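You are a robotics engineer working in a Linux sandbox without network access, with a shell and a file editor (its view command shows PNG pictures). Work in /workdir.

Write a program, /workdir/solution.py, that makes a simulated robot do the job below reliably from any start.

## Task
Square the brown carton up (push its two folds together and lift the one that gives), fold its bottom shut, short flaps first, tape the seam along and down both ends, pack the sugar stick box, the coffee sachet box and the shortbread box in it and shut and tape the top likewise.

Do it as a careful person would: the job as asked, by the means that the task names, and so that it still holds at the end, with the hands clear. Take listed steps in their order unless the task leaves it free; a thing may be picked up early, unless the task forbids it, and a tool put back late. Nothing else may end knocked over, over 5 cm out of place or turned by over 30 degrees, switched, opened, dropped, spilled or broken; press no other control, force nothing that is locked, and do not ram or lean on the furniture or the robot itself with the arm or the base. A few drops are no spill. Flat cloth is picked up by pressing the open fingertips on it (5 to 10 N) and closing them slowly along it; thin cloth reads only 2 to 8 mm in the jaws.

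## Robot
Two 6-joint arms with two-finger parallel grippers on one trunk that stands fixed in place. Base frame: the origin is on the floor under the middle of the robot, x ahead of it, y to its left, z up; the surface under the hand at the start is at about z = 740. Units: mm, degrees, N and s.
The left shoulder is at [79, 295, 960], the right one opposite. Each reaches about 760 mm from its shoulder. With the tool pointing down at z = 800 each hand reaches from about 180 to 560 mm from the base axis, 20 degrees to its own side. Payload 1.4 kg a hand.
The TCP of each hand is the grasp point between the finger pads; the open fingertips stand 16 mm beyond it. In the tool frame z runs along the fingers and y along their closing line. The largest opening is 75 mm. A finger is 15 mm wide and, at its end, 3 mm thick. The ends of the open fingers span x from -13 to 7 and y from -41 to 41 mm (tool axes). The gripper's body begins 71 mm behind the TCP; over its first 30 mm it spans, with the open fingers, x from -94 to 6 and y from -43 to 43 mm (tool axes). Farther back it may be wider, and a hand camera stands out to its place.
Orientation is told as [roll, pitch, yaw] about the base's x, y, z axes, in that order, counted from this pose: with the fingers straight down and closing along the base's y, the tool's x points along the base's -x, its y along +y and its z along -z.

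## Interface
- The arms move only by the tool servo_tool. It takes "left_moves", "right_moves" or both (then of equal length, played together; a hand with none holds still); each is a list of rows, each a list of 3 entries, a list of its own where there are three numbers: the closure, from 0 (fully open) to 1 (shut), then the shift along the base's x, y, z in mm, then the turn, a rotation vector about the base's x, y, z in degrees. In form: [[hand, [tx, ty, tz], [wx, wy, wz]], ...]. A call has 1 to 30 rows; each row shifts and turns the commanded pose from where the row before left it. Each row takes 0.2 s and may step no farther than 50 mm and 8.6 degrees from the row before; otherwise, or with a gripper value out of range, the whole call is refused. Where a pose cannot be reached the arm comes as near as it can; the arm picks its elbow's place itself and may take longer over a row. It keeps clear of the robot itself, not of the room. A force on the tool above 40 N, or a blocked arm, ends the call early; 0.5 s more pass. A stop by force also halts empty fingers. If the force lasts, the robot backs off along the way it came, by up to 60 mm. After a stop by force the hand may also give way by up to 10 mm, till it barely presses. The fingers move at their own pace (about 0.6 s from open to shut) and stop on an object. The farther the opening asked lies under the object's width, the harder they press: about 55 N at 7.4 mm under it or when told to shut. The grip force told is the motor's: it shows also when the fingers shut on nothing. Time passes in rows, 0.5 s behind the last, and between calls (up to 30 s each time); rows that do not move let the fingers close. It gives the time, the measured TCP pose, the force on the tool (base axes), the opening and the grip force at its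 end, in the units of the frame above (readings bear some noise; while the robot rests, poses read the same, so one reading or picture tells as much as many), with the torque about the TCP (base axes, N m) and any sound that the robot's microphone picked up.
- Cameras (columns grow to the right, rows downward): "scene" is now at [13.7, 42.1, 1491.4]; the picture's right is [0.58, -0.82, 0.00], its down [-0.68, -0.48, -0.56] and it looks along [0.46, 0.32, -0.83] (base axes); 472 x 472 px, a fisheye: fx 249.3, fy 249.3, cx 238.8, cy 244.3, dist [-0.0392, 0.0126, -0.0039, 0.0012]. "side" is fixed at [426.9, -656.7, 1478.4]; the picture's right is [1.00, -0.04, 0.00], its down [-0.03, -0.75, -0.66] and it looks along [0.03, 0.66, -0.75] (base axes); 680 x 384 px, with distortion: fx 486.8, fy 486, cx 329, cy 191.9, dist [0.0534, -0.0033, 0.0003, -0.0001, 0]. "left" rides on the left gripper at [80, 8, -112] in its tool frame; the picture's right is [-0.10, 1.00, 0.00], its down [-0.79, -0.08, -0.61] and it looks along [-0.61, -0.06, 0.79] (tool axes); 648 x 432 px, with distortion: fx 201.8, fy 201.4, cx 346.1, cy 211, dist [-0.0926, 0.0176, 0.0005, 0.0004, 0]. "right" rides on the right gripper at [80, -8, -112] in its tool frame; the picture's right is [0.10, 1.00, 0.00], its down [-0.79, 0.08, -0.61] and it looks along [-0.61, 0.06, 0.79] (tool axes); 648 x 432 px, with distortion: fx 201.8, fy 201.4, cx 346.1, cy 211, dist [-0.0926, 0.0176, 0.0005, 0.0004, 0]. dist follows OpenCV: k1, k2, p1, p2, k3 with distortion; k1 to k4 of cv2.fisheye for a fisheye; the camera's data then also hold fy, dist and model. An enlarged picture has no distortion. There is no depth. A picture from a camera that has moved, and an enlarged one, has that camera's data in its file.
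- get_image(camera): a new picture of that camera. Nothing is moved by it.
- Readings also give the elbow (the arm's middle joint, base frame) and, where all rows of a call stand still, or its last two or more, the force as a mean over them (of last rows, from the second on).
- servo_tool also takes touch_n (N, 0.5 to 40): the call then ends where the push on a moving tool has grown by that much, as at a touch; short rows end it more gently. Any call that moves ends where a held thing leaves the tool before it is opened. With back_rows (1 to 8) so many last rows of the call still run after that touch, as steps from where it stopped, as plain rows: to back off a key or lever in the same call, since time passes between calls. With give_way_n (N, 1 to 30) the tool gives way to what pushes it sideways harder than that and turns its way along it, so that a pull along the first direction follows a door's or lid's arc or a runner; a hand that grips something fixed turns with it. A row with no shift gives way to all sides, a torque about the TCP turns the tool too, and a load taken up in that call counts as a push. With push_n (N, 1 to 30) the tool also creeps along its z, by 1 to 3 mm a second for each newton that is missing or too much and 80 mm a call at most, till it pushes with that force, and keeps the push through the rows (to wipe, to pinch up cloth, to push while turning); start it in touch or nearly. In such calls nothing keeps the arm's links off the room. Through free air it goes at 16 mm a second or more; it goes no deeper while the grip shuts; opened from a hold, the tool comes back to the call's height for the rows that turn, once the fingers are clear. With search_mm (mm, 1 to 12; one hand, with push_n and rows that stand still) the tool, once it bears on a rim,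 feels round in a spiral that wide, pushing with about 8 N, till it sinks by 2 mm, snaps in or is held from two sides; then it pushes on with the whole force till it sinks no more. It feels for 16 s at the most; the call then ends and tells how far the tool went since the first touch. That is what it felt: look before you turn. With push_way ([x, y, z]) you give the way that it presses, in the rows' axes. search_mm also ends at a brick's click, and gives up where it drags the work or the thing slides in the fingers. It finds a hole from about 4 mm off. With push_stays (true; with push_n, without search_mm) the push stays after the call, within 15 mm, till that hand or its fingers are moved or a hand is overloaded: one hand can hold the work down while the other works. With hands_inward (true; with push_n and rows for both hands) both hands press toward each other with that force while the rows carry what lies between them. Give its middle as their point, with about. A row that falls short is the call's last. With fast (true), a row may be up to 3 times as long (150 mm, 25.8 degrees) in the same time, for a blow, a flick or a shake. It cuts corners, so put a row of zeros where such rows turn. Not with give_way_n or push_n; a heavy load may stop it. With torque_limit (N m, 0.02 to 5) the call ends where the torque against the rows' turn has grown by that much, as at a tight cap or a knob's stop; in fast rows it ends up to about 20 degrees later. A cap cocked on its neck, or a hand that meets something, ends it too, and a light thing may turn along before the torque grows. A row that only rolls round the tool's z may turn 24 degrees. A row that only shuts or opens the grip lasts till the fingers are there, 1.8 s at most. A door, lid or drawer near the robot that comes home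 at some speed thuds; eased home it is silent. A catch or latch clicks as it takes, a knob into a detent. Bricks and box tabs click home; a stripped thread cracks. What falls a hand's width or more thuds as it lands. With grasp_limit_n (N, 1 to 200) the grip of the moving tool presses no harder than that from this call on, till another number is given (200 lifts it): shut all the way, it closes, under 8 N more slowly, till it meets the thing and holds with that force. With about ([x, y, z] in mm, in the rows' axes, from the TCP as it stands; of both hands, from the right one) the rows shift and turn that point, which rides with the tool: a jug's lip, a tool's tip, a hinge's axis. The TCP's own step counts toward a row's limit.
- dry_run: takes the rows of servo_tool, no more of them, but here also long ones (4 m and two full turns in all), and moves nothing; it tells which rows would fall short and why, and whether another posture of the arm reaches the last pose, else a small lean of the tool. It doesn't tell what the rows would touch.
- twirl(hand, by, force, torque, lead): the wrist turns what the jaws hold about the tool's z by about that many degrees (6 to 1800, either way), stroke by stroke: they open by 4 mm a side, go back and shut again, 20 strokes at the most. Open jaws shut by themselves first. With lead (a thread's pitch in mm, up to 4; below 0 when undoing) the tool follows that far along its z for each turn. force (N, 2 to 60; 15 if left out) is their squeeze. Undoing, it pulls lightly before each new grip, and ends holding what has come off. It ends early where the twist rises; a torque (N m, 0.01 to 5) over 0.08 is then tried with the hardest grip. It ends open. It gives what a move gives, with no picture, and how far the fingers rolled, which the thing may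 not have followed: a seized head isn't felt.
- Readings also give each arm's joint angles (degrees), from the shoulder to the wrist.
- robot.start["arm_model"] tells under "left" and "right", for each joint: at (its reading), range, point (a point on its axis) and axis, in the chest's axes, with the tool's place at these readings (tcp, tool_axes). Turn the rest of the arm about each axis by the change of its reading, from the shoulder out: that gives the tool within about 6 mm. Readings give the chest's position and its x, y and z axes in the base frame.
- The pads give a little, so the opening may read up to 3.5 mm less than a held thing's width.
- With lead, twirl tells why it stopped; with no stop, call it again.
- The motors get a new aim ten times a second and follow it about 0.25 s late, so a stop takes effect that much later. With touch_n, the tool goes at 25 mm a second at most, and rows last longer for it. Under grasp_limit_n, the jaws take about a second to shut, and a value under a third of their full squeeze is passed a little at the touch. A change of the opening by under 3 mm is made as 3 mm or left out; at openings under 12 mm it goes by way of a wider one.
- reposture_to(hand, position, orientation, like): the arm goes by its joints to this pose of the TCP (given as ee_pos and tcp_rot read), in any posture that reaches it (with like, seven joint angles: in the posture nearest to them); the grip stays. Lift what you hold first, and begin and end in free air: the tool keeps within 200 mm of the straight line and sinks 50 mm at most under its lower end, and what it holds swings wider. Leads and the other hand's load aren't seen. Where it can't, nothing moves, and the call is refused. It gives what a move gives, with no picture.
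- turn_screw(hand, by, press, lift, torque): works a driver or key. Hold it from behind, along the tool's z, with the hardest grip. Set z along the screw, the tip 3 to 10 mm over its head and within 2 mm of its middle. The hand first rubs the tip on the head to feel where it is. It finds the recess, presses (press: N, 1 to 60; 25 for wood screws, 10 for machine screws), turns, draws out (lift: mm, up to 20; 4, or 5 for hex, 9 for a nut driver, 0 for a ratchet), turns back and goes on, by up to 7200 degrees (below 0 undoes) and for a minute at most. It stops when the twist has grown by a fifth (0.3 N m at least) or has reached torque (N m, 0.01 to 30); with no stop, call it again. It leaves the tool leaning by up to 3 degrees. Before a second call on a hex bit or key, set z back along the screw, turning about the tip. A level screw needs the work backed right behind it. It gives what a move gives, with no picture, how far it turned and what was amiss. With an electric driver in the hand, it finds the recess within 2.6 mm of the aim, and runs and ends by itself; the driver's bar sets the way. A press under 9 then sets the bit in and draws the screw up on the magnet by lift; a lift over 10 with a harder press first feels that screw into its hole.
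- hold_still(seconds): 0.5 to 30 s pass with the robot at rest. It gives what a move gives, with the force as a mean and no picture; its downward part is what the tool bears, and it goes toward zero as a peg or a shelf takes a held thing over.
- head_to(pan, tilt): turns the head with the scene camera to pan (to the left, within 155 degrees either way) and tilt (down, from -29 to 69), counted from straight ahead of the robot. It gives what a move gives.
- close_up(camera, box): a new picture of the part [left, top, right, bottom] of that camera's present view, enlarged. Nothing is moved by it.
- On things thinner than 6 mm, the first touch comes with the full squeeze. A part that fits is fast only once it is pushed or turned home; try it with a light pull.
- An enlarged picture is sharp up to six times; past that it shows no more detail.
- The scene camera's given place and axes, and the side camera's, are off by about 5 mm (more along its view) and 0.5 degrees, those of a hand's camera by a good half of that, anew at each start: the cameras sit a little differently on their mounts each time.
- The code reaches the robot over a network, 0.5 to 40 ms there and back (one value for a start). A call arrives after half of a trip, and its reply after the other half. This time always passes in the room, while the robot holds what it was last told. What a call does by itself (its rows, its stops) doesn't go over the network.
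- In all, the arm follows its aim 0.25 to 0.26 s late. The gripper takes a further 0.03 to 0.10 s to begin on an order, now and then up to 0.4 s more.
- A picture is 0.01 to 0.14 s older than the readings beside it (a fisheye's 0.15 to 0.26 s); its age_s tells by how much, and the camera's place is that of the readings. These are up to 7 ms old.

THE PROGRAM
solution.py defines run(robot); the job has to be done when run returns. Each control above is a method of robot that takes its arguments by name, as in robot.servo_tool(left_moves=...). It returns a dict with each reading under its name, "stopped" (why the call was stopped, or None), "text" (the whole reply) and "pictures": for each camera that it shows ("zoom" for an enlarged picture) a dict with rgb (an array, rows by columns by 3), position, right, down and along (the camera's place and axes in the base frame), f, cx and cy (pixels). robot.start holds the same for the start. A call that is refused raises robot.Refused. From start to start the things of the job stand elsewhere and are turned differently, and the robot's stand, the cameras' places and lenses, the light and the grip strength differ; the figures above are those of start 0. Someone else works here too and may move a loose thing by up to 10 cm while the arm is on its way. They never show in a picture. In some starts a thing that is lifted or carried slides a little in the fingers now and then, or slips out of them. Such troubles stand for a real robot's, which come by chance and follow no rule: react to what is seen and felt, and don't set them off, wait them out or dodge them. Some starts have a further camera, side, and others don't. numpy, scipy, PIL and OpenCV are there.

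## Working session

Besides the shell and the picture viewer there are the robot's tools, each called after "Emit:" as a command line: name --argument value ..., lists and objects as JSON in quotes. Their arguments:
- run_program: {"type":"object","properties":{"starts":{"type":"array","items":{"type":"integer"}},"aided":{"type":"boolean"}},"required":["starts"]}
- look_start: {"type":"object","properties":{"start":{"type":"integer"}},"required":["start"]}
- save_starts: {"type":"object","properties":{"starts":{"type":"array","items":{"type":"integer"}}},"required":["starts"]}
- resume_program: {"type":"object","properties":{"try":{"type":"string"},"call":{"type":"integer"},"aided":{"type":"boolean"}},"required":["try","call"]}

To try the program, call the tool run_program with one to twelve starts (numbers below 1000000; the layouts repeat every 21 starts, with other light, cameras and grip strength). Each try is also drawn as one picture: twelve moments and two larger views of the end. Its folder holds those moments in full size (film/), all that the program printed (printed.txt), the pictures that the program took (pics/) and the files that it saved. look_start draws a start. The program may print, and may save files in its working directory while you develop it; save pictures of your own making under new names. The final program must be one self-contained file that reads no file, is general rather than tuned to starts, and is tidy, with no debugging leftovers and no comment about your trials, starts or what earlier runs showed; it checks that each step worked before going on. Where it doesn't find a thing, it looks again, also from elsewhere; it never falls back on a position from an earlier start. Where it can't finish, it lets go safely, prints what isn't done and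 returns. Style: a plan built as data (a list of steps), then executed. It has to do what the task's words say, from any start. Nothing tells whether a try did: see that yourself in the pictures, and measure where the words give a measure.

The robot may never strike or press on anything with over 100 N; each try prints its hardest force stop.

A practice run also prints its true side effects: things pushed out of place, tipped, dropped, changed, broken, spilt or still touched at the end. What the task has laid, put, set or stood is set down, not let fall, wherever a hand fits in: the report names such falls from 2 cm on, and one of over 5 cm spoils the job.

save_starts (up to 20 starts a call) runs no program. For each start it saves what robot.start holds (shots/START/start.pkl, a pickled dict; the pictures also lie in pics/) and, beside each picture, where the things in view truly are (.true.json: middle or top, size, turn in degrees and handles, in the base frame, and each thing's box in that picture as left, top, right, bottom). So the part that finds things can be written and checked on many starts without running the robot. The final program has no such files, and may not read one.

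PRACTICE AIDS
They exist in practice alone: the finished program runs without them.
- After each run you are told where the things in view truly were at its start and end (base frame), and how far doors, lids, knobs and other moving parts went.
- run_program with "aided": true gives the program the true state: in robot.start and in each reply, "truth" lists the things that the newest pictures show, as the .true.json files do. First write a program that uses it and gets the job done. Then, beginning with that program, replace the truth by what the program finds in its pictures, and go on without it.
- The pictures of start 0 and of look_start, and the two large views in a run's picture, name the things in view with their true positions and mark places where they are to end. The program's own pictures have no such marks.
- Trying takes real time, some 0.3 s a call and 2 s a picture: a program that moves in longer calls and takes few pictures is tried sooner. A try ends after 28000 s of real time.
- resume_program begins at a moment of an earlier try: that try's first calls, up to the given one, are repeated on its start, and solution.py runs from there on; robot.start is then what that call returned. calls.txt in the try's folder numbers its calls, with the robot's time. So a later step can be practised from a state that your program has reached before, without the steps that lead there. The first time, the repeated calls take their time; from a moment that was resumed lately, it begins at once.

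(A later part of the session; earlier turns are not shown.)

```bash
cd /workdir; cat src/c_things.py; sed -n 1,360p src/e_job.py
```

```text
# ---------------------------------------------------------------- the goods and the tape gun

GOODS = {'sugar stick box': (125, 52, 36), 'coffee sachet box': (115, 54, 40), 'shortbread box': (135, 50, 34)}
GOODS_WEIGHT = 2.2
GUN_SIZE = np.array([307, 125, 58.0])
GUN_GRIP, GUN_ROLLER, GUN_MASS = np.array([[-45, -19, 0], [141.5, -50.5, 0], [30, 0, -3]])
GUN_WEIGHT, ROLLER_RADIUS = 4.0, 12.0
GUN_BALLS = np.array([(37 + 26 * c, 9.5 + 26 * s, 0, 32) for c, s in map(cos_sin, range(0, 360, 60))]
                     + [(u, -19, 0, 17) for u in (-138, -108, -78)] + [(130, -40, 0, 28), (100, -30, 0, 30)])
FROM_BEHIND = rot(Y, -40) @ DOWN
FROM_AHEAD = rot(Y, -15) @ pointing(-Z, X)


def on_table(x, y, yaw, size):
    return Box(np.array([x, y, TABLE + size[2] / 2]), rot(Z, yaw), np.array(size, float))


def gun_grasp(gun, hold):
    return Pose(gun.centre + gun.axes @ GUN_GRIP, gun.axes @ hold)


def in_hand(points, hold):
    """Points of the gun in the axes of the hand that holds it."""
    return (points - GUN_GRIP) @ hold


def hanging(draw, lean):
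    """The gun's axes, roller down, with its handle leaning toward the way it is drawn."""
    c, s = cos_sin(lean)
    u, v = -Z * c - draw * s, Z * s - draw * c
    return np.c_[u, v, np.cross(u, v)]


# ---------------------------------------------------------------- the job

def close_to(pose, other, distance=10.0, angle=5.0):
    return np.linalg.norm(pose.p - other.p) < distance and np.linalg.norm(turn_between(pose.R, other.R)) < angle


def wedge(carton, pitch, lean):
    """Fingers coming down from over the carton's left end, closing across it."""
    return rot(carton.a, pitch) @ rot(carton.n, -lean) @ pointing(-Z, -carton.a)


def on_left_flap(carton, angle, force=0.0, gap=0.0):
    radius, pitch, lean, swing = lookup(angle, [(30, 69, 16, 38, 16), (60, 65, 14, 38, 12), (90, 62, 8, 35, 5), (120, 64, 2, 30, 0), (150, 70, 0, 26, 0)])
    return pressing(carton.flap('left'), angle, radius, 0 * Z, rot(Z, swing) @ wedge(carton, pitch, lean), force, gap, 0.75)


def on_right_flap(carton, angle, force=0.0, gap=0.0):
    tilt, offset = lookup(angle, [(20, 34, 36), (100, 26, 44)])
    return pressing(carton.flap('right'), angle, 62, offset * carton.n, tilted(carton.yaw + 105, tilt, -30), force, gap)


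def on_front_flap(carton, angle, force=0.0, gap=0.0):
    return pressing(carton.flap('front'), angle, 58, 60 * carton.a, tilted(carton.yaw + 115, 42), force, gap)


def on_back_flap(carton, angle, force=0.0, gap=0.0):
    """Open jaws, the farther finger on the back flap and the nearer one over the front flap."""
    flap, radius, spot = carton.flap('back'), np.interp(angle, (30, 90), (62, 48)), np.array([0, 38, 14.0])
    point = flap.hinge - 75 * carton.a + radius * flap.along(angle) + (4 + gap) * flap.outward(angle)
    return placed(point, wedge(carton, 0, 52), spot, OPEN).pushing(-flap.outward(angle) * force * 72 / radius, spot)


def over_both_flaps(carton):
    return placed(carton.on_top(-75, 0, 7), wedge(carton, -4, 42), grip=OPEN)


def by_long_flap(carton, side, angle=0.0):
    offset, slant = (-94, 66) if side == 'front' else (-86, 60)
    return pinching(carton.flap(side), angle, offset * carton.a, slant * carton.a)


def by_handle(carton, angle=0.0):
    """The grasp on the back flap by which the open carton is held and carried."""
    return pinching(carton.flap('back'), angle, -30 * carton.a, 55 * carton.a, 66)


def by_right_flap(carton, angle=0.0):
    return pinching(carton.flap('right'), angle, 0 * Z, 35 * carton.n)


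def box_grasp(box, way, lean):
    """Jaws across a box, the fingers leaning along it, one way or the other."""
    along = way * box.axes[:, 0]
    R = rot(np.cross(Z, along), -lean) @ pointing(-Z, -along)
    return Pose(box.centre + (box.size[2] / 2 - 8) * Z - 8 * along, R, OPEN)


def dragging(arm, point, force=0 * Z):
    """One fingertip of the parted jaws on top of a thing, the arm stretched as need be."""
    R, spot = tilted(heading(point - arm.base), 25, -55 * arm.sign), TIP + [0, 17 * arm.sign, 0]
    return arm.eased(placed(point, R, spot, 0.6), spot, 12).pushing(force, spot)


STATION = Carton(440.0, -80.0, -42.0)
# where the fingertips are shown to the head camera
SHOWING = [{'left': (450, 170, 830), 'right': (450, -330, 840)}, {'left': (360, 60, 980), 'right': (420, -190, 970)}]
PACKING_LEAN = 22
# where each box goes: across the carton, height over its floor, and how far the hand leans off the wall
PACKING = {'sugar stick box': (37, 0, 8), 'coffee sachet box': (-33, 0, -7), 'shortbread box': (-30, 40, -4)}


class Job:
    def __init__(self, robot):
        self.body = Body(robot)
        self.left, self.right = self.body.arms
        self.go, self.move = self.body.go, self.body.move
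        self.eyes = Eyes(self.body)
        self.carton = self.gun = self.gun_home = self.gun_in_hand = self.room = None
        self.goods, self.packed = {}, {}
        self.offset = self.trim = 0 * Z

    # ------------------------------------------------------------ looking and getting there

    def obstacles(self):
        things = [self.gun, *self.goods.values(), *(self.room.fixtures if self.room else [])]
        return [box for box in things if box is not None] + (self.carton.panels() if self.carton else [])

    def travel(self, arm, goal):
        self.body.travel(arm, goal, self.obstacles())

    def park(self, *arms):
        for arm in arms or self.body.arms:
            goal = Pose(np.array([260, -520.0 * arm.sign, 980]), tilted(-25 * arm.sign, 25), OPEN)
            if not close_to(arm.pose, goal):
                self.travel(arm, goal)

    def see_carton(self):
        self.carton = self.eyes.carton(self.carton)
        return self.carton

    def see_gun(self):
        self.gun = self.eyes.gun(self.gun)
        return self.gun

    def see_goods(self):
        self.goods = self.eyes.goods([name for name in GOODS if name not in self.packed], self.goods)
        return self.goods

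    def approach(self, see, poses):
        """Bring hands to their poses by a thing, and follow it if it has been moved meanwhile."""
        for _ in range(5):
            thing = see()
            behind = {arm: pose for arm, pose in poses(thing).items() if not close_to(arm.pose, pose, 15, 7)}
            if not behind:
                return thing
            for arm, pose in behind.items():
                self.travel(arm, pose)
        raise Trouble('the thing does not stay in its place')

    def together(self, stages, **options):
        """Lead both hands through stages, each of which has a pose for either."""
        self.move({arm: [stage[arm] for stage in stages] for arm in self.body.arms}, **options)

    def settle(self, arm, pose):
        """Correct the aim until the hand has really got to a pose; gives the correction."""
        shift = np.zeros(3)
        for _ in range(3):
            self.go(arm, pose.shifted(shift), step=12)
            error = pose.p - self.body.measured(arm).p
            if np.linalg.norm(error) < 4:
                break
            if np.linalg.norm(error) > 30:
                raise Trouble(f'the {arm.side} hand is held back')
            shift = shift + error
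        return shift

    # ------------------------------------------------------------ holding flaps

    def shut_on_flap(self, arm, *path):
        try:
            self.go(arm, *path, grasp_limit_n=200)
        except Slipped:
            self.go(arm, path[-1], step=10)
        if not 1.2 < self.body.opening(arm) < 6:
            raise Trouble(f'the {arm.side} hand has not got the flap (jaws at {self.body.opening(arm)} mm)')

    def take_flap(self, arm, pose):
        self.go(arm, pose.backed(70).gripping(OPEN), pose.gripping(OPEN))
        self.shut_on_flap(arm, pose.gripping(HALF), pose)

    def leave_flap(self, arm, back=80):
        pose = arm.pose.relaxed().gripping(0.55)
        self.go(arm, arm.pose.relaxed(), pose, pose, pose.backed(back))

    def bend(self, arm, grasp, start, end):
        self.go(arm, *[grasp(angle) for angle in np.linspace(start, end, 6)[1:]], turn=4.5)

    def push_flap(self, arm, touch, start, end):
        """Push a flap over, making up for lag, while the other hand holds the carton against the push."""
        base = self.body.arms[arm is self.left]
        holding, shift = base.pose, np.zeros(3)
        rest = self.body.measured(base).p
        self.go(arm, touch(start, 0, 4), step=8)
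        for angle in np.linspace(start, end, round((end - start) / 14) + 1):
            pose = touch(angle, np.interp(angle, (0, 12, 60, 90), (3, 7, 6.5, 5)))
            against = holding.pushing(pose.wrench[:3] * [-1, -1, 0], holding.R.T @ (pose.p + pose.R @ TIP - holding.p))
            self.move({arm: [pose.shifted(shift)], base: [against]}, step=10)
            lag = pose.p - self.body.measured(arm).p + self.body.measured(base).p - rest
            if np.linalg.norm(lag) > 35:
                raise Trouble('the flap is stuck')
            shift = shift + 0.6 * lag if angle < 75 else 0.7 * shift
        self.go(base, holding)

    # ------------------------------------------------------------ steps

    def survey(self):
        self.park()
        self.eyes.face_table()
        for poses in SHOWING:
            for arm in self.body.arms:
                self.travel(arm, placed(np.array(poses[arm.side]), tilted(80 * arm.sign, 52)))
            self.eyes.see_fingertips()
        self.park()
        self.room = self.eyes.room()
        self.see_carton()
        self.see_goods()
        self.gun_home = self.see_gun()

    def best_grasp(self, box, leans, others):
        """The way and lean at which the left hand takes a box best, or None."""
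        left, rated = self.left, []
        for way, lean in ((way, lean) for lean in leans for way in (1, -1)):
            pose = box_grasp(box, way, lean)
            reach = min(left.margin(pose.shifted(height * Z)) for height in (0, 70))
            if reach > 6:
                room = left.clearance([left.joints(pose)], OPEN, others, np.array([[0, 0, 0, 0]]))[0]
                rated.append((min(reach, 20) + 3 * min(room, 6) - abs(lean - PACKING_LEAN) / 10, room, way, lean))
        return max(rated)[2:] if rated and max(rated)[1] > -6 else None

    def others(self, name):
        return [box for box in self.obstacles() if box is not self.goods[name]]

    def squaring_place(self):
        """The nearest place of the flat carton at which both hands have room to square it up."""
        carton, nearest = self.carton, max(410, self.room.front + 100)
        return replace(carton, x=np.clip(carton.x, nearest, nearest + 55),
                       y=np.clip(carton.y, -260, -140), yaw=np.clip(carton.yaw, -82, -76))

    def work_space(self):
        """Boxes that cover the table where the carton is going to be handled."""
        carton, boxes = self.carton, []
        if carton.corner < 60:
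            place = self.squaring_place()
            stages = [carton.between(place, k) for k in (0, .5, 1)]
            boxes = [on_table(stage.x, stage.y, stage.yaw, (LENGTH + WIDTH + 20, 290, 100)) for stage in stages]
            boxes.append(on_table(*place.at(-LENGTH)[:2], place.yaw, (90, 110, 100)))
            carton = place.standing_at(place.at(-WIDTH / 2 - 14))
        stages = [carton.between(STATION, k) for k in (0, .5, 1)]
        return boxes + [on_table(stage.x, stage.y, stage.yaw, (LENGTH + 50, 280, 100)) for stage in stages]

    def well_placed(self, box, others):
        return (min(space.distance(box.points(4)).min() for space in self.work_space()) > 0
                and self.best_grasp(box, [PACKING_LEAN], others) is not None)

    def free_places(self, name):
        """Places for a box where it is out of the way and easy to take, the nearest first."""
        box, others, places = self.goods[name], self.others(name), []
        for x in np.arange(self.room.front + 50, 600, 25):
            for y in np.arange(100, self.room.left - 50, 25):
                for yaw in (0, -45, -90, 45):
                    place = on_table(x, y, yaw, box.size)
                    roomy = on_table(x, y, yaw, box.size + [30, 75, 0]).points(5)
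                    corners = place.points()
                    if (corners[:, 0].min() > self.room.front + 20 and corners[:, 1].max() < self.room.left - 20
                            and all(other.distance(roomy).min() > 0 for other in others)):
                        places.append(place)
        places.sort(key=lambda place: np.linalg.norm(place.centre - box.centre))
        return (place for place in places if self.well_placed(replace(place, size=place.size + [30, 30, 0]), others))

    def take_box(self, name, leans):
        """Lift a box with the left hand; gives the way and lean of the grasp."""
        left = self.left

        def grasp(goods):
            choice = self.best_grasp(goods[name], leans, self.others(name))
            if choice is None:
                raise Trouble(f'the {name} cannot be taken where it is')
            return choice

        goods = self.approach(self.see_goods, lambda goods: {left: box_grasp(goods[name], *grasp(goods)).shifted(70 * Z)})
        box, choice = goods[name], grasp(goods)
        pose = box_grasp(box, *choice)
        self.go(left, pose.shifted(45 * Z), pose, step=14)
        self.go(left, pose.gripping(SHUT), grasp_limit_n=18)
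        if abs(self.body.opening(left) + 2 - box.size[1]) > 6:
            self.go(left, pose, pose, pose.shifted(70 * Z))
            raise Trouble(f'the left hand has not got the {name}')
        balls = box.centre + np.outer((-40, 0, 40), box.axes[:, 0])
        left.load = np.c_[(balls - pose.p) @ pose.R, [28] * 3]
        left.weight, left.mass_centre = GOODS_WEIGHT, left.load[1, :3]
        del self.goods[name]
        self.go(left, left.bearing(pose.gripping(SHUT).shifted(70 * Z)), step=15)
        return choice

    def set_box_down(self, pose, width):
        left = self.left
        pose = pose.gripping(SHUT)
        above = left.eased(pose.shifted(45 * Z))
        shift = self.settle(left, left.bearing(above))
        self.go(left, left.bearing(pose.shifted(shift + 10 * Z)), pose.shifted(shift * [1, 1, 0] - 3 * Z), step=8)
        left.load, left.weight = np.zeros((0, 4)), 0.0
        pose = pose.gripping(1 - (width + 11) / JAWS)
        self.go(left, pose, pose, above.gripping(pose.grip), step=12)

    def carry_aside(self, name, place):
        left = self.left
        _, lean = self.take_box(name, (PACKING_LEAN, 30, 42, 6))
        poses = [box_grasp(place, way, lean) for way in (1, -1)]
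        pose = max(poses, key=lambda pose: min(left.margin(pose), left.margin(pose.shifted(70 * Z))))
        self.travel(left, pose.gripping(SHUT).shifted(70 * Z))
        self.set_box_down(pose, place.size[1])
        self.goods[name] = place

    def drag_nearer(self, name):
        """Draw a box that is out of reach toward the left arm by a fingertip on its top."""
        def plan(goods):
            box, others, rated = goods[name], self.others(name), []
            for arm in self.body.arms:
                for way in (1, -1):
                    start = box.centre + way * (box.size[0] / 2 - 26) * box.axes[:, 0] + box.size[2] / 2 * Z
                    if min(arm.margin(dragging(arm, start + height * Z)) for height in (0, 50)) < 6:
                        continue
                    for direction in heading(self.left.base - start) + np.arange(-75, 76, 15):
                        for length in (60, 110, 160):
                            end = start + length * toward(direction)
                            swept = on_table(*((start + end) / 2)[:2], direction, (length + 70, 70, 20)).points(6)
                            if arm.margin(dragging(arm, end)) > 6 and all(other.distance(swept).min() > 0 for other in others):
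                                cost = max(np.linalg.norm((end - self.left.base)[:2]), 470) + length / 10
                                rated.append((cost - 20 * way * box.axes[:, 0] @ toward(direction), arm, start, end))
            if not rated:
                raise Trouble(f'the {name} is out of reach')
            return min(rated, key=lambda option: option[0])[1:]

        def waiting(goods):
            arm, start, _ = plan(goods)
            return {arm: dragging(arm, start + 50 * Z)}

        arm, start, end = plan(self.approach(self.see_goods, waiting))
        pull = -8 * Z + 3 * unit(end - start)
        self.go(arm, dragging(arm, start + 8 * Z), dragging(arm, start, -8 * Z), step=9)
        self.go(arm, *[dragging(arm, start + (end - start) * k, pull) for k in (.05, .3, .6, 1)], step=12)
        self.go(arm, dragging(arm, end), dragging(arm, end + 50 * Z))

    def tidy_goods(self):
        """Move the goods that are in the carton's way or out of reach."""
        for _ in range(12):
            goods = self.see_goods()
            astray = [name for name, box in goods.items() if not self.well_placed(box, self.others(name))]
            if not astray:
                return
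            astray.sort(key=lambda name: np.linalg.norm(goods[name].centre - self.left.base))
            name = next((name for name in astray if self.best_grasp(goods[name], (PACKING_LEAN, 30, 42, 6), self.others(name))), None)
            if name is None:
                self.drag_nearer(astray[0])
            else:
                place = next(self.free_places(name), None)
                if place is None:
                    raise Trouble(f'there is no room for the {name}')
                self.carry_aside(name, place)
            self.park()
        raise Trouble('the goods are not ready')

    def pack(self, name):
        left, (across, height, roll) = self.left, PACKING[name]
        self.take_box(name, [PACKING_LEAN])
        carton = self.see_carton()
        size, R = GOODS[name], wedge(carton, 0, PACKING_LEAN)

        def over(u, n, t, roll=0.0):
            return left.eased(Pose(carton.at(u, n, t), rot(carton.a, roll) @ R), spare=12)

        depth = -SHORT_HINGE + BOARD / 2 + height + size[2] - 8 + abs(roll) * .45
        entry = [over(5, 0, 195), over(15, 0, 140), over(30, 0, 100), over(36, across * .5, depth + 65, roll * .5)]
        self.travel(left, entry[0])
        self.go(left, *map(left.bearing, entry[1:]), step=14)
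        self.set_box_down(over(38, across, depth, roll), size[1])
        self.go(left, *[pose.gripping(left.pose.grip) for pose in entry[:0:-1]], over(5, 0, 175).gripping(left.pose.grip), step=16)
        self.packed[name] = True
        self.park()

    def slide_carton(self):
        """Slide the flat carton to its place under a fingertip of each hand."""
        def fingers(carton, height=0.0, press=0.0, goal=None):
            poses = {}
            for arm in self.body.arms:
                point = carton.at(120 * arm.sign) * [1, 1, 0]
                pull = 0 * Z if goal is None else goal.at(120 * arm.sign) * [1, 1, 0] - point
                poses[arm] = dragging(arm, point + (TABLE + 11 + height) * Z, 3 * pull / max(np.linalg.norm(pull), 10) - press * Z)
```

```bash
cd /workdir; sed -n 361,701p src/e_job.py; cat src/f_run.py
```

```text
            return poses

        for _ in range(4):
            carton, place = self.see_carton(), self.squaring_place()
            if np.hypot(carton.x - place.x, carton.y - place.y) < 14 and abs(carton.yaw - place.yaw) < 3:
                return
            carton = self.approach(self.see_carton, lambda carton: fingers(carton, 40))
            place = self.squaring_place()
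            beyond = carton.between(place, 2)
            self.together([fingers(carton, 8), fingers(carton, 0, 8)], step=9)
            self.together([fingers(carton.between(place, k), 0, 8, beyond) for k in np.linspace(0, 1, 6)], step=10)
            self.together([fingers(place, 0, 8), fingers(place), fingers(place, 40)], step=12)
            self.carton = place
        raise Trouble('the carton does not come to its place')

    def square_up(self):
        """Push the two folds together, lift the one that gives, and crease the tube well past square."""
        left, right = self.left, self.right

        def hands(carton):
            """Where the left fold is to be pushed to, the finger that stops it there, and the one by the right fold."""
            a, away = carton.a, np.cross(Z, carton.a)
            reach = LENGTH / 2 + WIDTH / 2 * cos_sin(carton.corner)[0]
            stop = carton.at(-reach - 14) * [1, 1, 0] + TABLE * Z
            upright = pointing(-Z, -away)
            leaning = left.eased(touching(stop - 3 * a, -Z, rot(away, -32) @ upright), TIP, 14).R
            return stop, touching(stop - 3 * a, -Z, leaning), touching(stop + (2 * reach + 36) * a, -Z, rot(away, -4) @ upright)

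        def waiting(carton):
            _, backing, lifter = hands(carton)
            return {left: backing.shifted(35 * Z), right: lifter.shifted(35 * Z)}

        carton = self.approach(self.see_carton, waiting)
        a, away = carton.a, np.cross(Z, carton.a)
        stop, backing, lifter = hands(carton)
        R = lifter.R
        self.move({left: [backing.shifted(8 * Z), backing.pushing(-4 * Z), backing.pushing(-14 * Z)],
                   right: [lifter.shifted(8 * Z), lifter.pushing(-3 * Z)]}, step=8)
        backing = replace(backing, p=self.body.measured(left).p)
        lifter = lifter.shifted((self.body.measured(right).p - lifter.p) * Z)
        self.go(right, lifter.shifted(1.5 * Z), lifter.shifted(1.5 * Z - 31 * a).pushing(-4 * a), step=7)
        lifter = replace(lifter, p=self.body.measured(right).p * [1, 1, 0] + lifter.p * Z)
        spot = np.array([0, 5, 4.0])
        hinge = lifter.p + R @ spot - (WIDTH + 7) * a - 8.5 * Z
        for force, lift in ((12, 10), (18, 15), (23, 19), (26, 23), (26, 33)):
            self.move({left: [backing.pushing(0.7 * force * a - 14 * Z)] * 3,
                       right: [lifter.shifted(lift * Z).pushing(-force * a, spot)] * 3}, step=10)

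        def fold(angle):
            c, s = cos_sin(angle)
            return hinge + WIDTH * (a * c + Z * s)

        def squeeze(angle):
            return np.interp(angle, (15, 30, 45, 60, 90), (21, 14, 9, 5.5, 2.5))

        def raising(angle):
            axes = rot(a, np.interp(angle, (30, 90), (0, 26))) @ R
            return placed(fold(angle) + 2 * Z, axes, spot).pushing(unit(stop - fold(angle)) * squeeze(angle), spot)

        def raise_fold(angles):
            self.move({left: [backing.pushing(0.7 * squeeze(angle) * a - min(14, 4 + squeeze(angle)) * Z) for angle in angles],
                       right: [raising(angle) for angle in angles]}, step=12)

        def creasing(angle, share, down, side):
            axes = rot(a, 26 + 6 * share) @ rot(away, -41 * share + max(0, angle - 90) / 4) @ R
            contact = spot + share * np.array([0, 1, -6])
            place = fold(angle) + BOARD * cos_sin(angle)[1] * a + 2 * Z
            return placed(place, axes, contact).pushing(-side * cos_sin(angle)[1] * a - down * Z, contact)

        raise_fold(range(15, 46, 3))
        if (self.body.measured(right).p - right.pose.p) @ a > 16:
            self.go(right, *[placed(fold(angle) + 25 * a, R, spot) for angle in (45, 30, 15, 5)], step=12)
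            raise Trouble('the fold did not give')
        raise_fold(range(50, 91, 5))
        self.go(right, *[creasing(90, k, 2 + 6 * k * k, 2.5) for k in np.linspace(.1, 1, 10)], step=10)
        self.go(left, backing.shifted(10 * Z - 12 * a), backing.shifted(100 * Z - 60 * a), step=15)
        self.carton = replace(carton, corner=135.0).standing_at(stop + (LENGTH / 2 - 60) * a)
        self.park(left)
        self.go(right, *[creasing(angle, 1, 8, 2.5) for angle in np.linspace(90, 140, 10)], step=10)
        self.body.wait(20)
        self.go(right, *[creasing(angle, 1, 3.5, 1) for angle in np.linspace(140, 95, 8)], step=10)
        self.go(right, right.pose.relaxed().shifted(40 * a + 50 * Z), step=12)
        self.carton = replace(carton, corner=92.0).standing_at(stop + LENGTH / 2 * a)
        self.park(right)
        if not 72 < self.see_carton().corner < 112:
            raise Trouble('the carton does not stay square')

    def hook_flap(self):
        """Raise the lying carton's upper flap on one finger until the jaws can shut on it; gives the carton then."""
        left, hooked = self.left, 35.0

        def tipped(carton, by):
            """The carton tipped about its far edge, and drawn a little nearer."""
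            c, s = cos_sin(by)
            shift = np.cross(Z, carton.a) * (carton.foot * (1 - c) + (WIDTH / 2 + BOARD) * s - by / 2)
            return replace(carton, tip=90 - by).standing_at(carton.centre + shift)

        def under(carton, by):
            R = by_handle(tipped(carton, hooked)).R
            return Pose(by_handle(tipped(carton, by)).p + np.interp(by, (0, hooked), (-12, JAWS / 2 - 4)) * R[:, 1], R, OPEN)

        carton = self.approach(self.see_carton, lambda carton: {left: under(carton, 0).backed(75)})
        self.go(left, under(carton, 0).backed(70), *[under(carton, by) for by in np.linspace(0, hooked, 5)], step=14)
        pose = by_handle(tipped(carton, hooked))
        self.shut_on_flap(left, *[pose.shifted((1 - k) * (JAWS / 2 - 4) * pose.R[:, 1]).gripping(k) for k in np.linspace(.15, 1, 7)])
        return tipped(carton, hooked)

    def take_handle(self):
        carton = self.approach(self.see_carton, lambda carton: {self.left: by_handle(carton).backed(75).gripping(OPEN)})
        self.take_flap(self.left, by_handle(carton))
        return carton

    def stand_up(self):
        """Take the lying carton by its upper flap and stand it with that end up."""
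        left, pose = self.left, by_handle(self.see_carton())
        start = self.take_handle() if min(left.margin(pose), left.margin(pose.backed(75))) > 6 else self.hook_flap()
        end = start.between(STATION, 1)
        path = [by_handle(start.between(end, k)).shifted(22 * min(1, 4 * k) * Z).pushing(1.2 * Z) for k in np.linspace(0, 1, 9)[1:]]
        self.go(left, *path, step=20, turn=4)
        self.go(left, by_handle(end), step=8)
        self.leave_flap(left)
        self.carton = end
        self.park()
        if self.see_carton().tip:
            raise Trouble('the carton does not stand')

    def move_gun(self, goal):
        """Carry the gun low over the table to another place."""
        right = self.right
        gun = self.approach(self.see_gun, lambda gun: {right: gun_grasp(gun, FROM_BEHIND).backed(80).gripping(OPEN)})
        self.take_gun(gun, FROM_BEHIND)
        end = gun_grasp(goal, FROM_BEHIND)
        self.go(right, right.bearing(right.pose.shifted(15 * Z)), right.bearing(end.shifted(15 * Z)), end, turn=5)
        self.leave_gun(goal)

    def take_gun(self, gun, hold):
        right, pose = self.right, gun_grasp(gun, hold)
        self.go(right, pose.backed(70).gripping(OPEN), pose.gripping(OPEN))
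        self.go(right, pose.gripping(HALF), pose, grasp_limit_n=200)
        if not 17 < self.body.opening(right) < 28:
            raise Trouble('the right hand has not got the gun')
        right.load = np.c_[in_hand(GUN_BALLS[:, :3], hold), GUN_BALLS[:, 3]]
        right.weight, right.mass_centre, self.gun = GUN_WEIGHT, in_hand(GUN_MASS, hold), None

    def leave_gun(self, place):
        right, pose = self.right, self.right.pose.relaxed().gripping(0.2)
        self.go(right, pose, pose, pose.shifted(80 * Z))
        right.load, right.weight, self.gun = np.zeros((0, 4)), 0.0, place

    def gun_stand(self):
        return on_table(max(455, self.room.front + 145), -422, 55, GUN_SIZE)

    def lay_gun_ready(self):
        self.move_gun(self.gun_stand())
        self.park()

    def put_gun_back(self):
        self.move_gun(self.gun_home)
        self.park()

    def fold_left_flap(self):
        """Bring the carton to its place, and bend the left flap in so far that it stays shut."""
        left, right = self.left, self.right
        carton = self.carton = replace(self.take_handle().between(STATION, 1), corner=90.0)
        self.go(left, by_handle(carton, -4), step=10, turn=3)
        self.travel(right, by_right_flap(carton).backed(75).gripping(OPEN))
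        self.take_flap(right, by_right_flap(carton))
        self.bend(right, lambda angle: by_right_flap(carton, angle), 0, 22)
        carton.flaps = dict(carton.flaps, right=22.0)
        self.leave_flap(left)
        self.travel(left, on_left_flap(carton, 0, 0, 35))
        carton.flaps['left'] = 146.0
        self.push_flap(left, partial(on_left_flap, carton), 0, 146)
        self.body.wait(15)
        self.go(left, *[on_left_flap(carton, angle, 0, 4) for angle in np.linspace(146, 80, 5)],
                on_left_flap(carton, 60, 0, 30), on_left_flap(carton, 30, 0, 50), step=12)
        carton.flaps['left'] = 86.0

    def fold_right_flap(self):
        """Hold the right flap down until the front flap has come over it."""
        left, right, carton = self.left, self.right, self.carton
        self.travel(left, by_long_flap(carton, 'front').backed(90).gripping(OPEN))
        self.take_flap(left, by_long_flap(carton, 'front'))
        self.bend(right, lambda angle: by_right_flap(carton, angle), 22, 10)
        self.leave_flap(right, 60)
        carton.flaps['right'] = 10.0
        self.travel(right, on_right_flap(carton, 10, 0, 28))
        carton.flaps['right'] = 100.0
        self.push_flap(right, partial(on_right_flap, carton), 10, 100)
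        self.body.wait(8)
        self.bend(left, lambda angle: by_long_flap(carton, 'front', angle), 0, 55)
        self.go(right, on_right_flap(carton, 90, 0, 4), on_right_flap(carton, 90, 0, 4).shifted(70 * Z + 15 * carton.n), step=15)
        carton.flaps.update(right=86.0, front=55.0)

    def fold_long_flaps(self):
        """Press the front flap down, then the back one; the left hand ends up holding both."""
        left, right, carton = self.left, self.right, self.carton
        self.travel(right, on_front_flap(carton, 50, 0, 35))
        self.go(right, on_front_flap(carton, 55, 0, 6), on_front_flap(carton, 57, 2), step=15)
        self.leave_flap(left, 65)
        carton.flaps['front'] = 90.0
        self.go(right, *[on_front_flap(carton, *stage) for stage in ((65, 5), (75, 6), (90, 6), (90, 12))], step=8)
        self.travel(left, by_long_flap(carton, 'back').backed(90).gripping(OPEN))
        self.take_flap(left, by_long_flap(carton, 'back'))
        self.bend(left, lambda angle: by_long_flap(carton, 'back', angle), 0, 62)
        self.body.wait(4)
        self.bend(left, lambda angle: by_long_flap(carton, 'back', angle), 62, 35)
        carton.flaps['back'] = 34.0
        self.leave_flap(left, 90)
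        self.travel(left, on_back_flap(carton, 32, 0, 22))
        carton.flaps['back'] = 90.0
        self.go(left, *[on_back_flap(carton, *stage) for stage in ((35, 4), (50, 6), (70, 6), (90, 6))], step=8)
        self.go(left, left.firmly(over_both_flaps(carton), -Z))
        self.go(right, on_front_flap(carton, 80, 0, 20), on_front_flap(carton, 60, 0, 40), step=25)

    def roller(self, u, above, lean, force=0 * Z, across=0.0):
        """The right hand's pose that has the gun's roller at a place by the carton's top."""
        spot, hold = self.gun_in_hand
        pose = placed(self.carton.on_top(u, across, above) + self.offset + self.trim, hanging(-self.carton.a, lean) @ hold, spot)
        return self.right.bearing(pose).pushing(force, spot)

    def draw(self, *stages, step=8):
        """Lead the roller through stages. Where it strays, trim the aim; where it bears on the carton, note the surface."""
        self.go(self.right, *[self.roller(*stage) for stage in stages], step=step)
        hand, pose = self.body.measured(self.right), self.right.pose
        error = pose.p - self.trim - hand.p + (pose.R - hand.R) @ self.gun_in_hand[0]
        if np.linalg.norm(error) > 35:
            raise Trouble('the tape gun is held back')
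        push = unit(stages[-1][3]) if len(stages[-1]) > 3 else 0 * Z
        self.offset = self.offset - push * (error @ push)
        self.trim = self.trim + 0.8 * (error - push * (error @ push))
        return np.linalg.norm(error)

    def bring_roller(self, *stages):
        """Draw through the air, until the roller is really at the last stage."""
        for _ in range(4):
            if self.draw(*stages) < 3.5:
                return
            stages = stages[-1:]

    def lift_gun(self):
        """Take the gun, and find how it sits in the fingers by setting its roller on the top, off the seam."""
        right = self.right
        gun = self.approach(self.see_gun, lambda gun: {right: gun_grasp(gun, FROM_AHEAD).backed(80).gripping(OPEN)})
        self.take_gun(gun, FROM_AHEAD)
        self.go(right, *[right.bearing(right.pose.shifted(height * Z)) for height in (40, 90)])
        self.gun_in_hand = in_hand(GUN_ROLLER, FROM_AHEAD), FROM_AHEAD
        self.offset = self.trim = 0 * Z
        self.travel(right, self.roller(85, 50, 12, across=-48))
        self.go(right, self.roller(85, 25, 12, across=-48), self.roller(85, 2, 12, -2 * Z, -48), step=7)
        self.body.wait(1)
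        hand, (spot, hold) = self.body.measured(right), self.gun_in_hand
        point, axes = self.eyes.roller(hand.p + hand.R @ spot, hand.R @ hold.T, self.see_carton())
        self.gun_in_hand = hand.R.T @ (point - hand.p), axes.T @ hand.R
        self.go(right, self.roller(90, 35, 12, across=-40), self.roller(175, 35, 0), self.roller(170, -40, -22))

    def tape_seam(self):
        """Draw tape up the right end, along the seam and down the left end."""
        left, carton, draw = self.left, self.carton, self.draw
        a, n, end = carton.a, carton.n, LENGTH / 2 + BOARD + ROLLER_RADIUS
        self.bring_roller((end + 14, -46, -22))
        draw((end, -46, -22), (end, -46, -22, -5 * a))
        draw((end, -20, -22, -5 * a), step=5)
        self.go(self.right, self.roller(end, 8, -22, -5 * a), self.roller(end, 24, -22, -4 * a), step=5)
        self.bring_roller((100, 30, -10), (100, 24, 18))
        draw((100, 8, 18), (100, 8, 18), (100, 12, 18, -2 * Z), (100, 12, 18, -6 * Z), step=5)
        draw((110, 12, 18, -6 * Z), step=4)
        draw((74, 12, 22, -6 * Z), (44, 12, 25, -6 * Z))
        lifted = over_both_flaps(carton)
        hold = placed(carton.on_top(-30, 68, 3), tilted(carton.yaw - 45, 52, -45))
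        self.go(left, lifted.shifted(-35 * a), lifted.shifted(40 * n - 70 * a + 20 * Z).gripping(HALF),
                hold.shifted(70 * n - 60 * a + 35 * Z), hold.shifted(20 * n + 35 * Z), hold.shifted(15 * Z),
                left.firmly(hold, -Z), step=25)
        draw((-36, 12, 35, -6 * Z))
        draw((-114, 12, 48, -6 * Z))
        self.bring_roller((-116, 18, 50), (-end - 14, 20, 52))
        self.bring_roller((-end - 12, -14, 54))
        draw((-end, -14, 54), (-end, -14, 54, 5.2 * a))
        draw((-end, -32, 54, 5.2 * a), step=5)
        draw((-end, -50, 54, 5.2 * a), step=5)
        self.go(self.right, self.roller(-end, -50, 35, 3 * a), turn=3)
        draw((-end - 30, -50, 35))
        self.go(left, hold.shifted(15 * Z), hold.shifted(70 * n - 60 * a + 35 * Z))
        self.park(left)

    def rest_gun(self):
        right, stand = self.right, self.gun_stand()
        pose = gun_grasp(stand, FROM_AHEAD)
        self.travel(right, pose.shifted(90 * Z))
        self.go(right, right.bearing(pose.shifted(25 * Z)), pose.shifted(2 * Z), step=15)
        self.leave_gun(stand)
        self.park()

    def lay_down(self):
        """Squeeze the taped carton by its ends and tip it over backward, its open end toward the robot."""
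        left, right = self.left, self.right

        def squeezing(carton, back, height, force=0.0, gap=0.0):
            point = carton.at(0, back - 50) * [1, 1, 0] + (TABLE + height) * Z
            axes = {left: tilted(carton.yaw - 42, 62, 30), right: tilted(carton.yaw + 112, 60, 75)}
            return {arm: touching(point + arm.sign * (LENGTH / 2 + BOARD + gap) * carton.a, -arm.sign * carton.a, R)
                    .pushing(force * (Z / 15 - arm.sign * carton.a)) for arm, R in axes.items()}

        def follow(stages, step):
            self.together([squeezing(carton, *stage) for stage in stages], step=step)

        carton = self.approach(self.see_carton, lambda carton: squeezing(carton, 0, 122, 0, 40))
        follow([(0, 122, 0, 4), (0, 122, 10)], 8)
        follow([(5, 175, 10), (15, 200, 10), (25, 200, 10), (35, 185, 10), (60, 135, 10)], 6)
        follow([(60, 138), (60, 148, 0, 40)], 8)
        middle = carton.at(0, 15)
        self.carton = Carton(middle[0], middle[1], carton.yaw, tip=90.0, floored=True)
        self.park()
        if self.see_carton().tip != 90:
            raise Trouble('the carton has not tipped over')


PLAN = [
    ('look round', Job.survey),
    ('set the goods ready', Job.tidy_goods),
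    ('slide the carton into place', Job.slide_carton),
    ('square the carton up', Job.square_up),
    ('stand it bottom up', Job.stand_up),
    ('lay the tape gun ready', Job.lay_gun_ready),
    ('fold the left bottom flap', Job.fold_left_flap),
    ('fold the right bottom flap', Job.fold_right_flap),
    ('fold the long bottom flaps', Job.fold_long_flaps),
    ('take the tape gun', Job.lift_gun),
    ('tape the bottom', Job.tape_seam),
    ('lay the tape gun aside', Job.rest_gun),
    ('lay the carton down', Job.lay_down),
    ('stand it upright', Job.stand_up),
    *[(f'pack the {name}', Job.pack, name) for name in GOODS],
    ('fold the left top flap', Job.fold_left_flap),
    ('fold the right top flap', Job.fold_right_flap),
    ('fold the long top flaps', Job.fold_long_flaps),
    ('take the tape gun again', Job.lift_gun),
    ('tape the top', Job.tape_seam),
    ('lay the tape gun down', Job.rest_gun),
    ('put the tape gun back', Job.put_gun_back),
]


def run(robot):
    job = Job(robot)
    for name, step, *arguments in PLAN:
        try:
            step(job, *arguments)
        except Trouble as trouble:
            print(f'Could not {name}: {trouble}')
            return
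```

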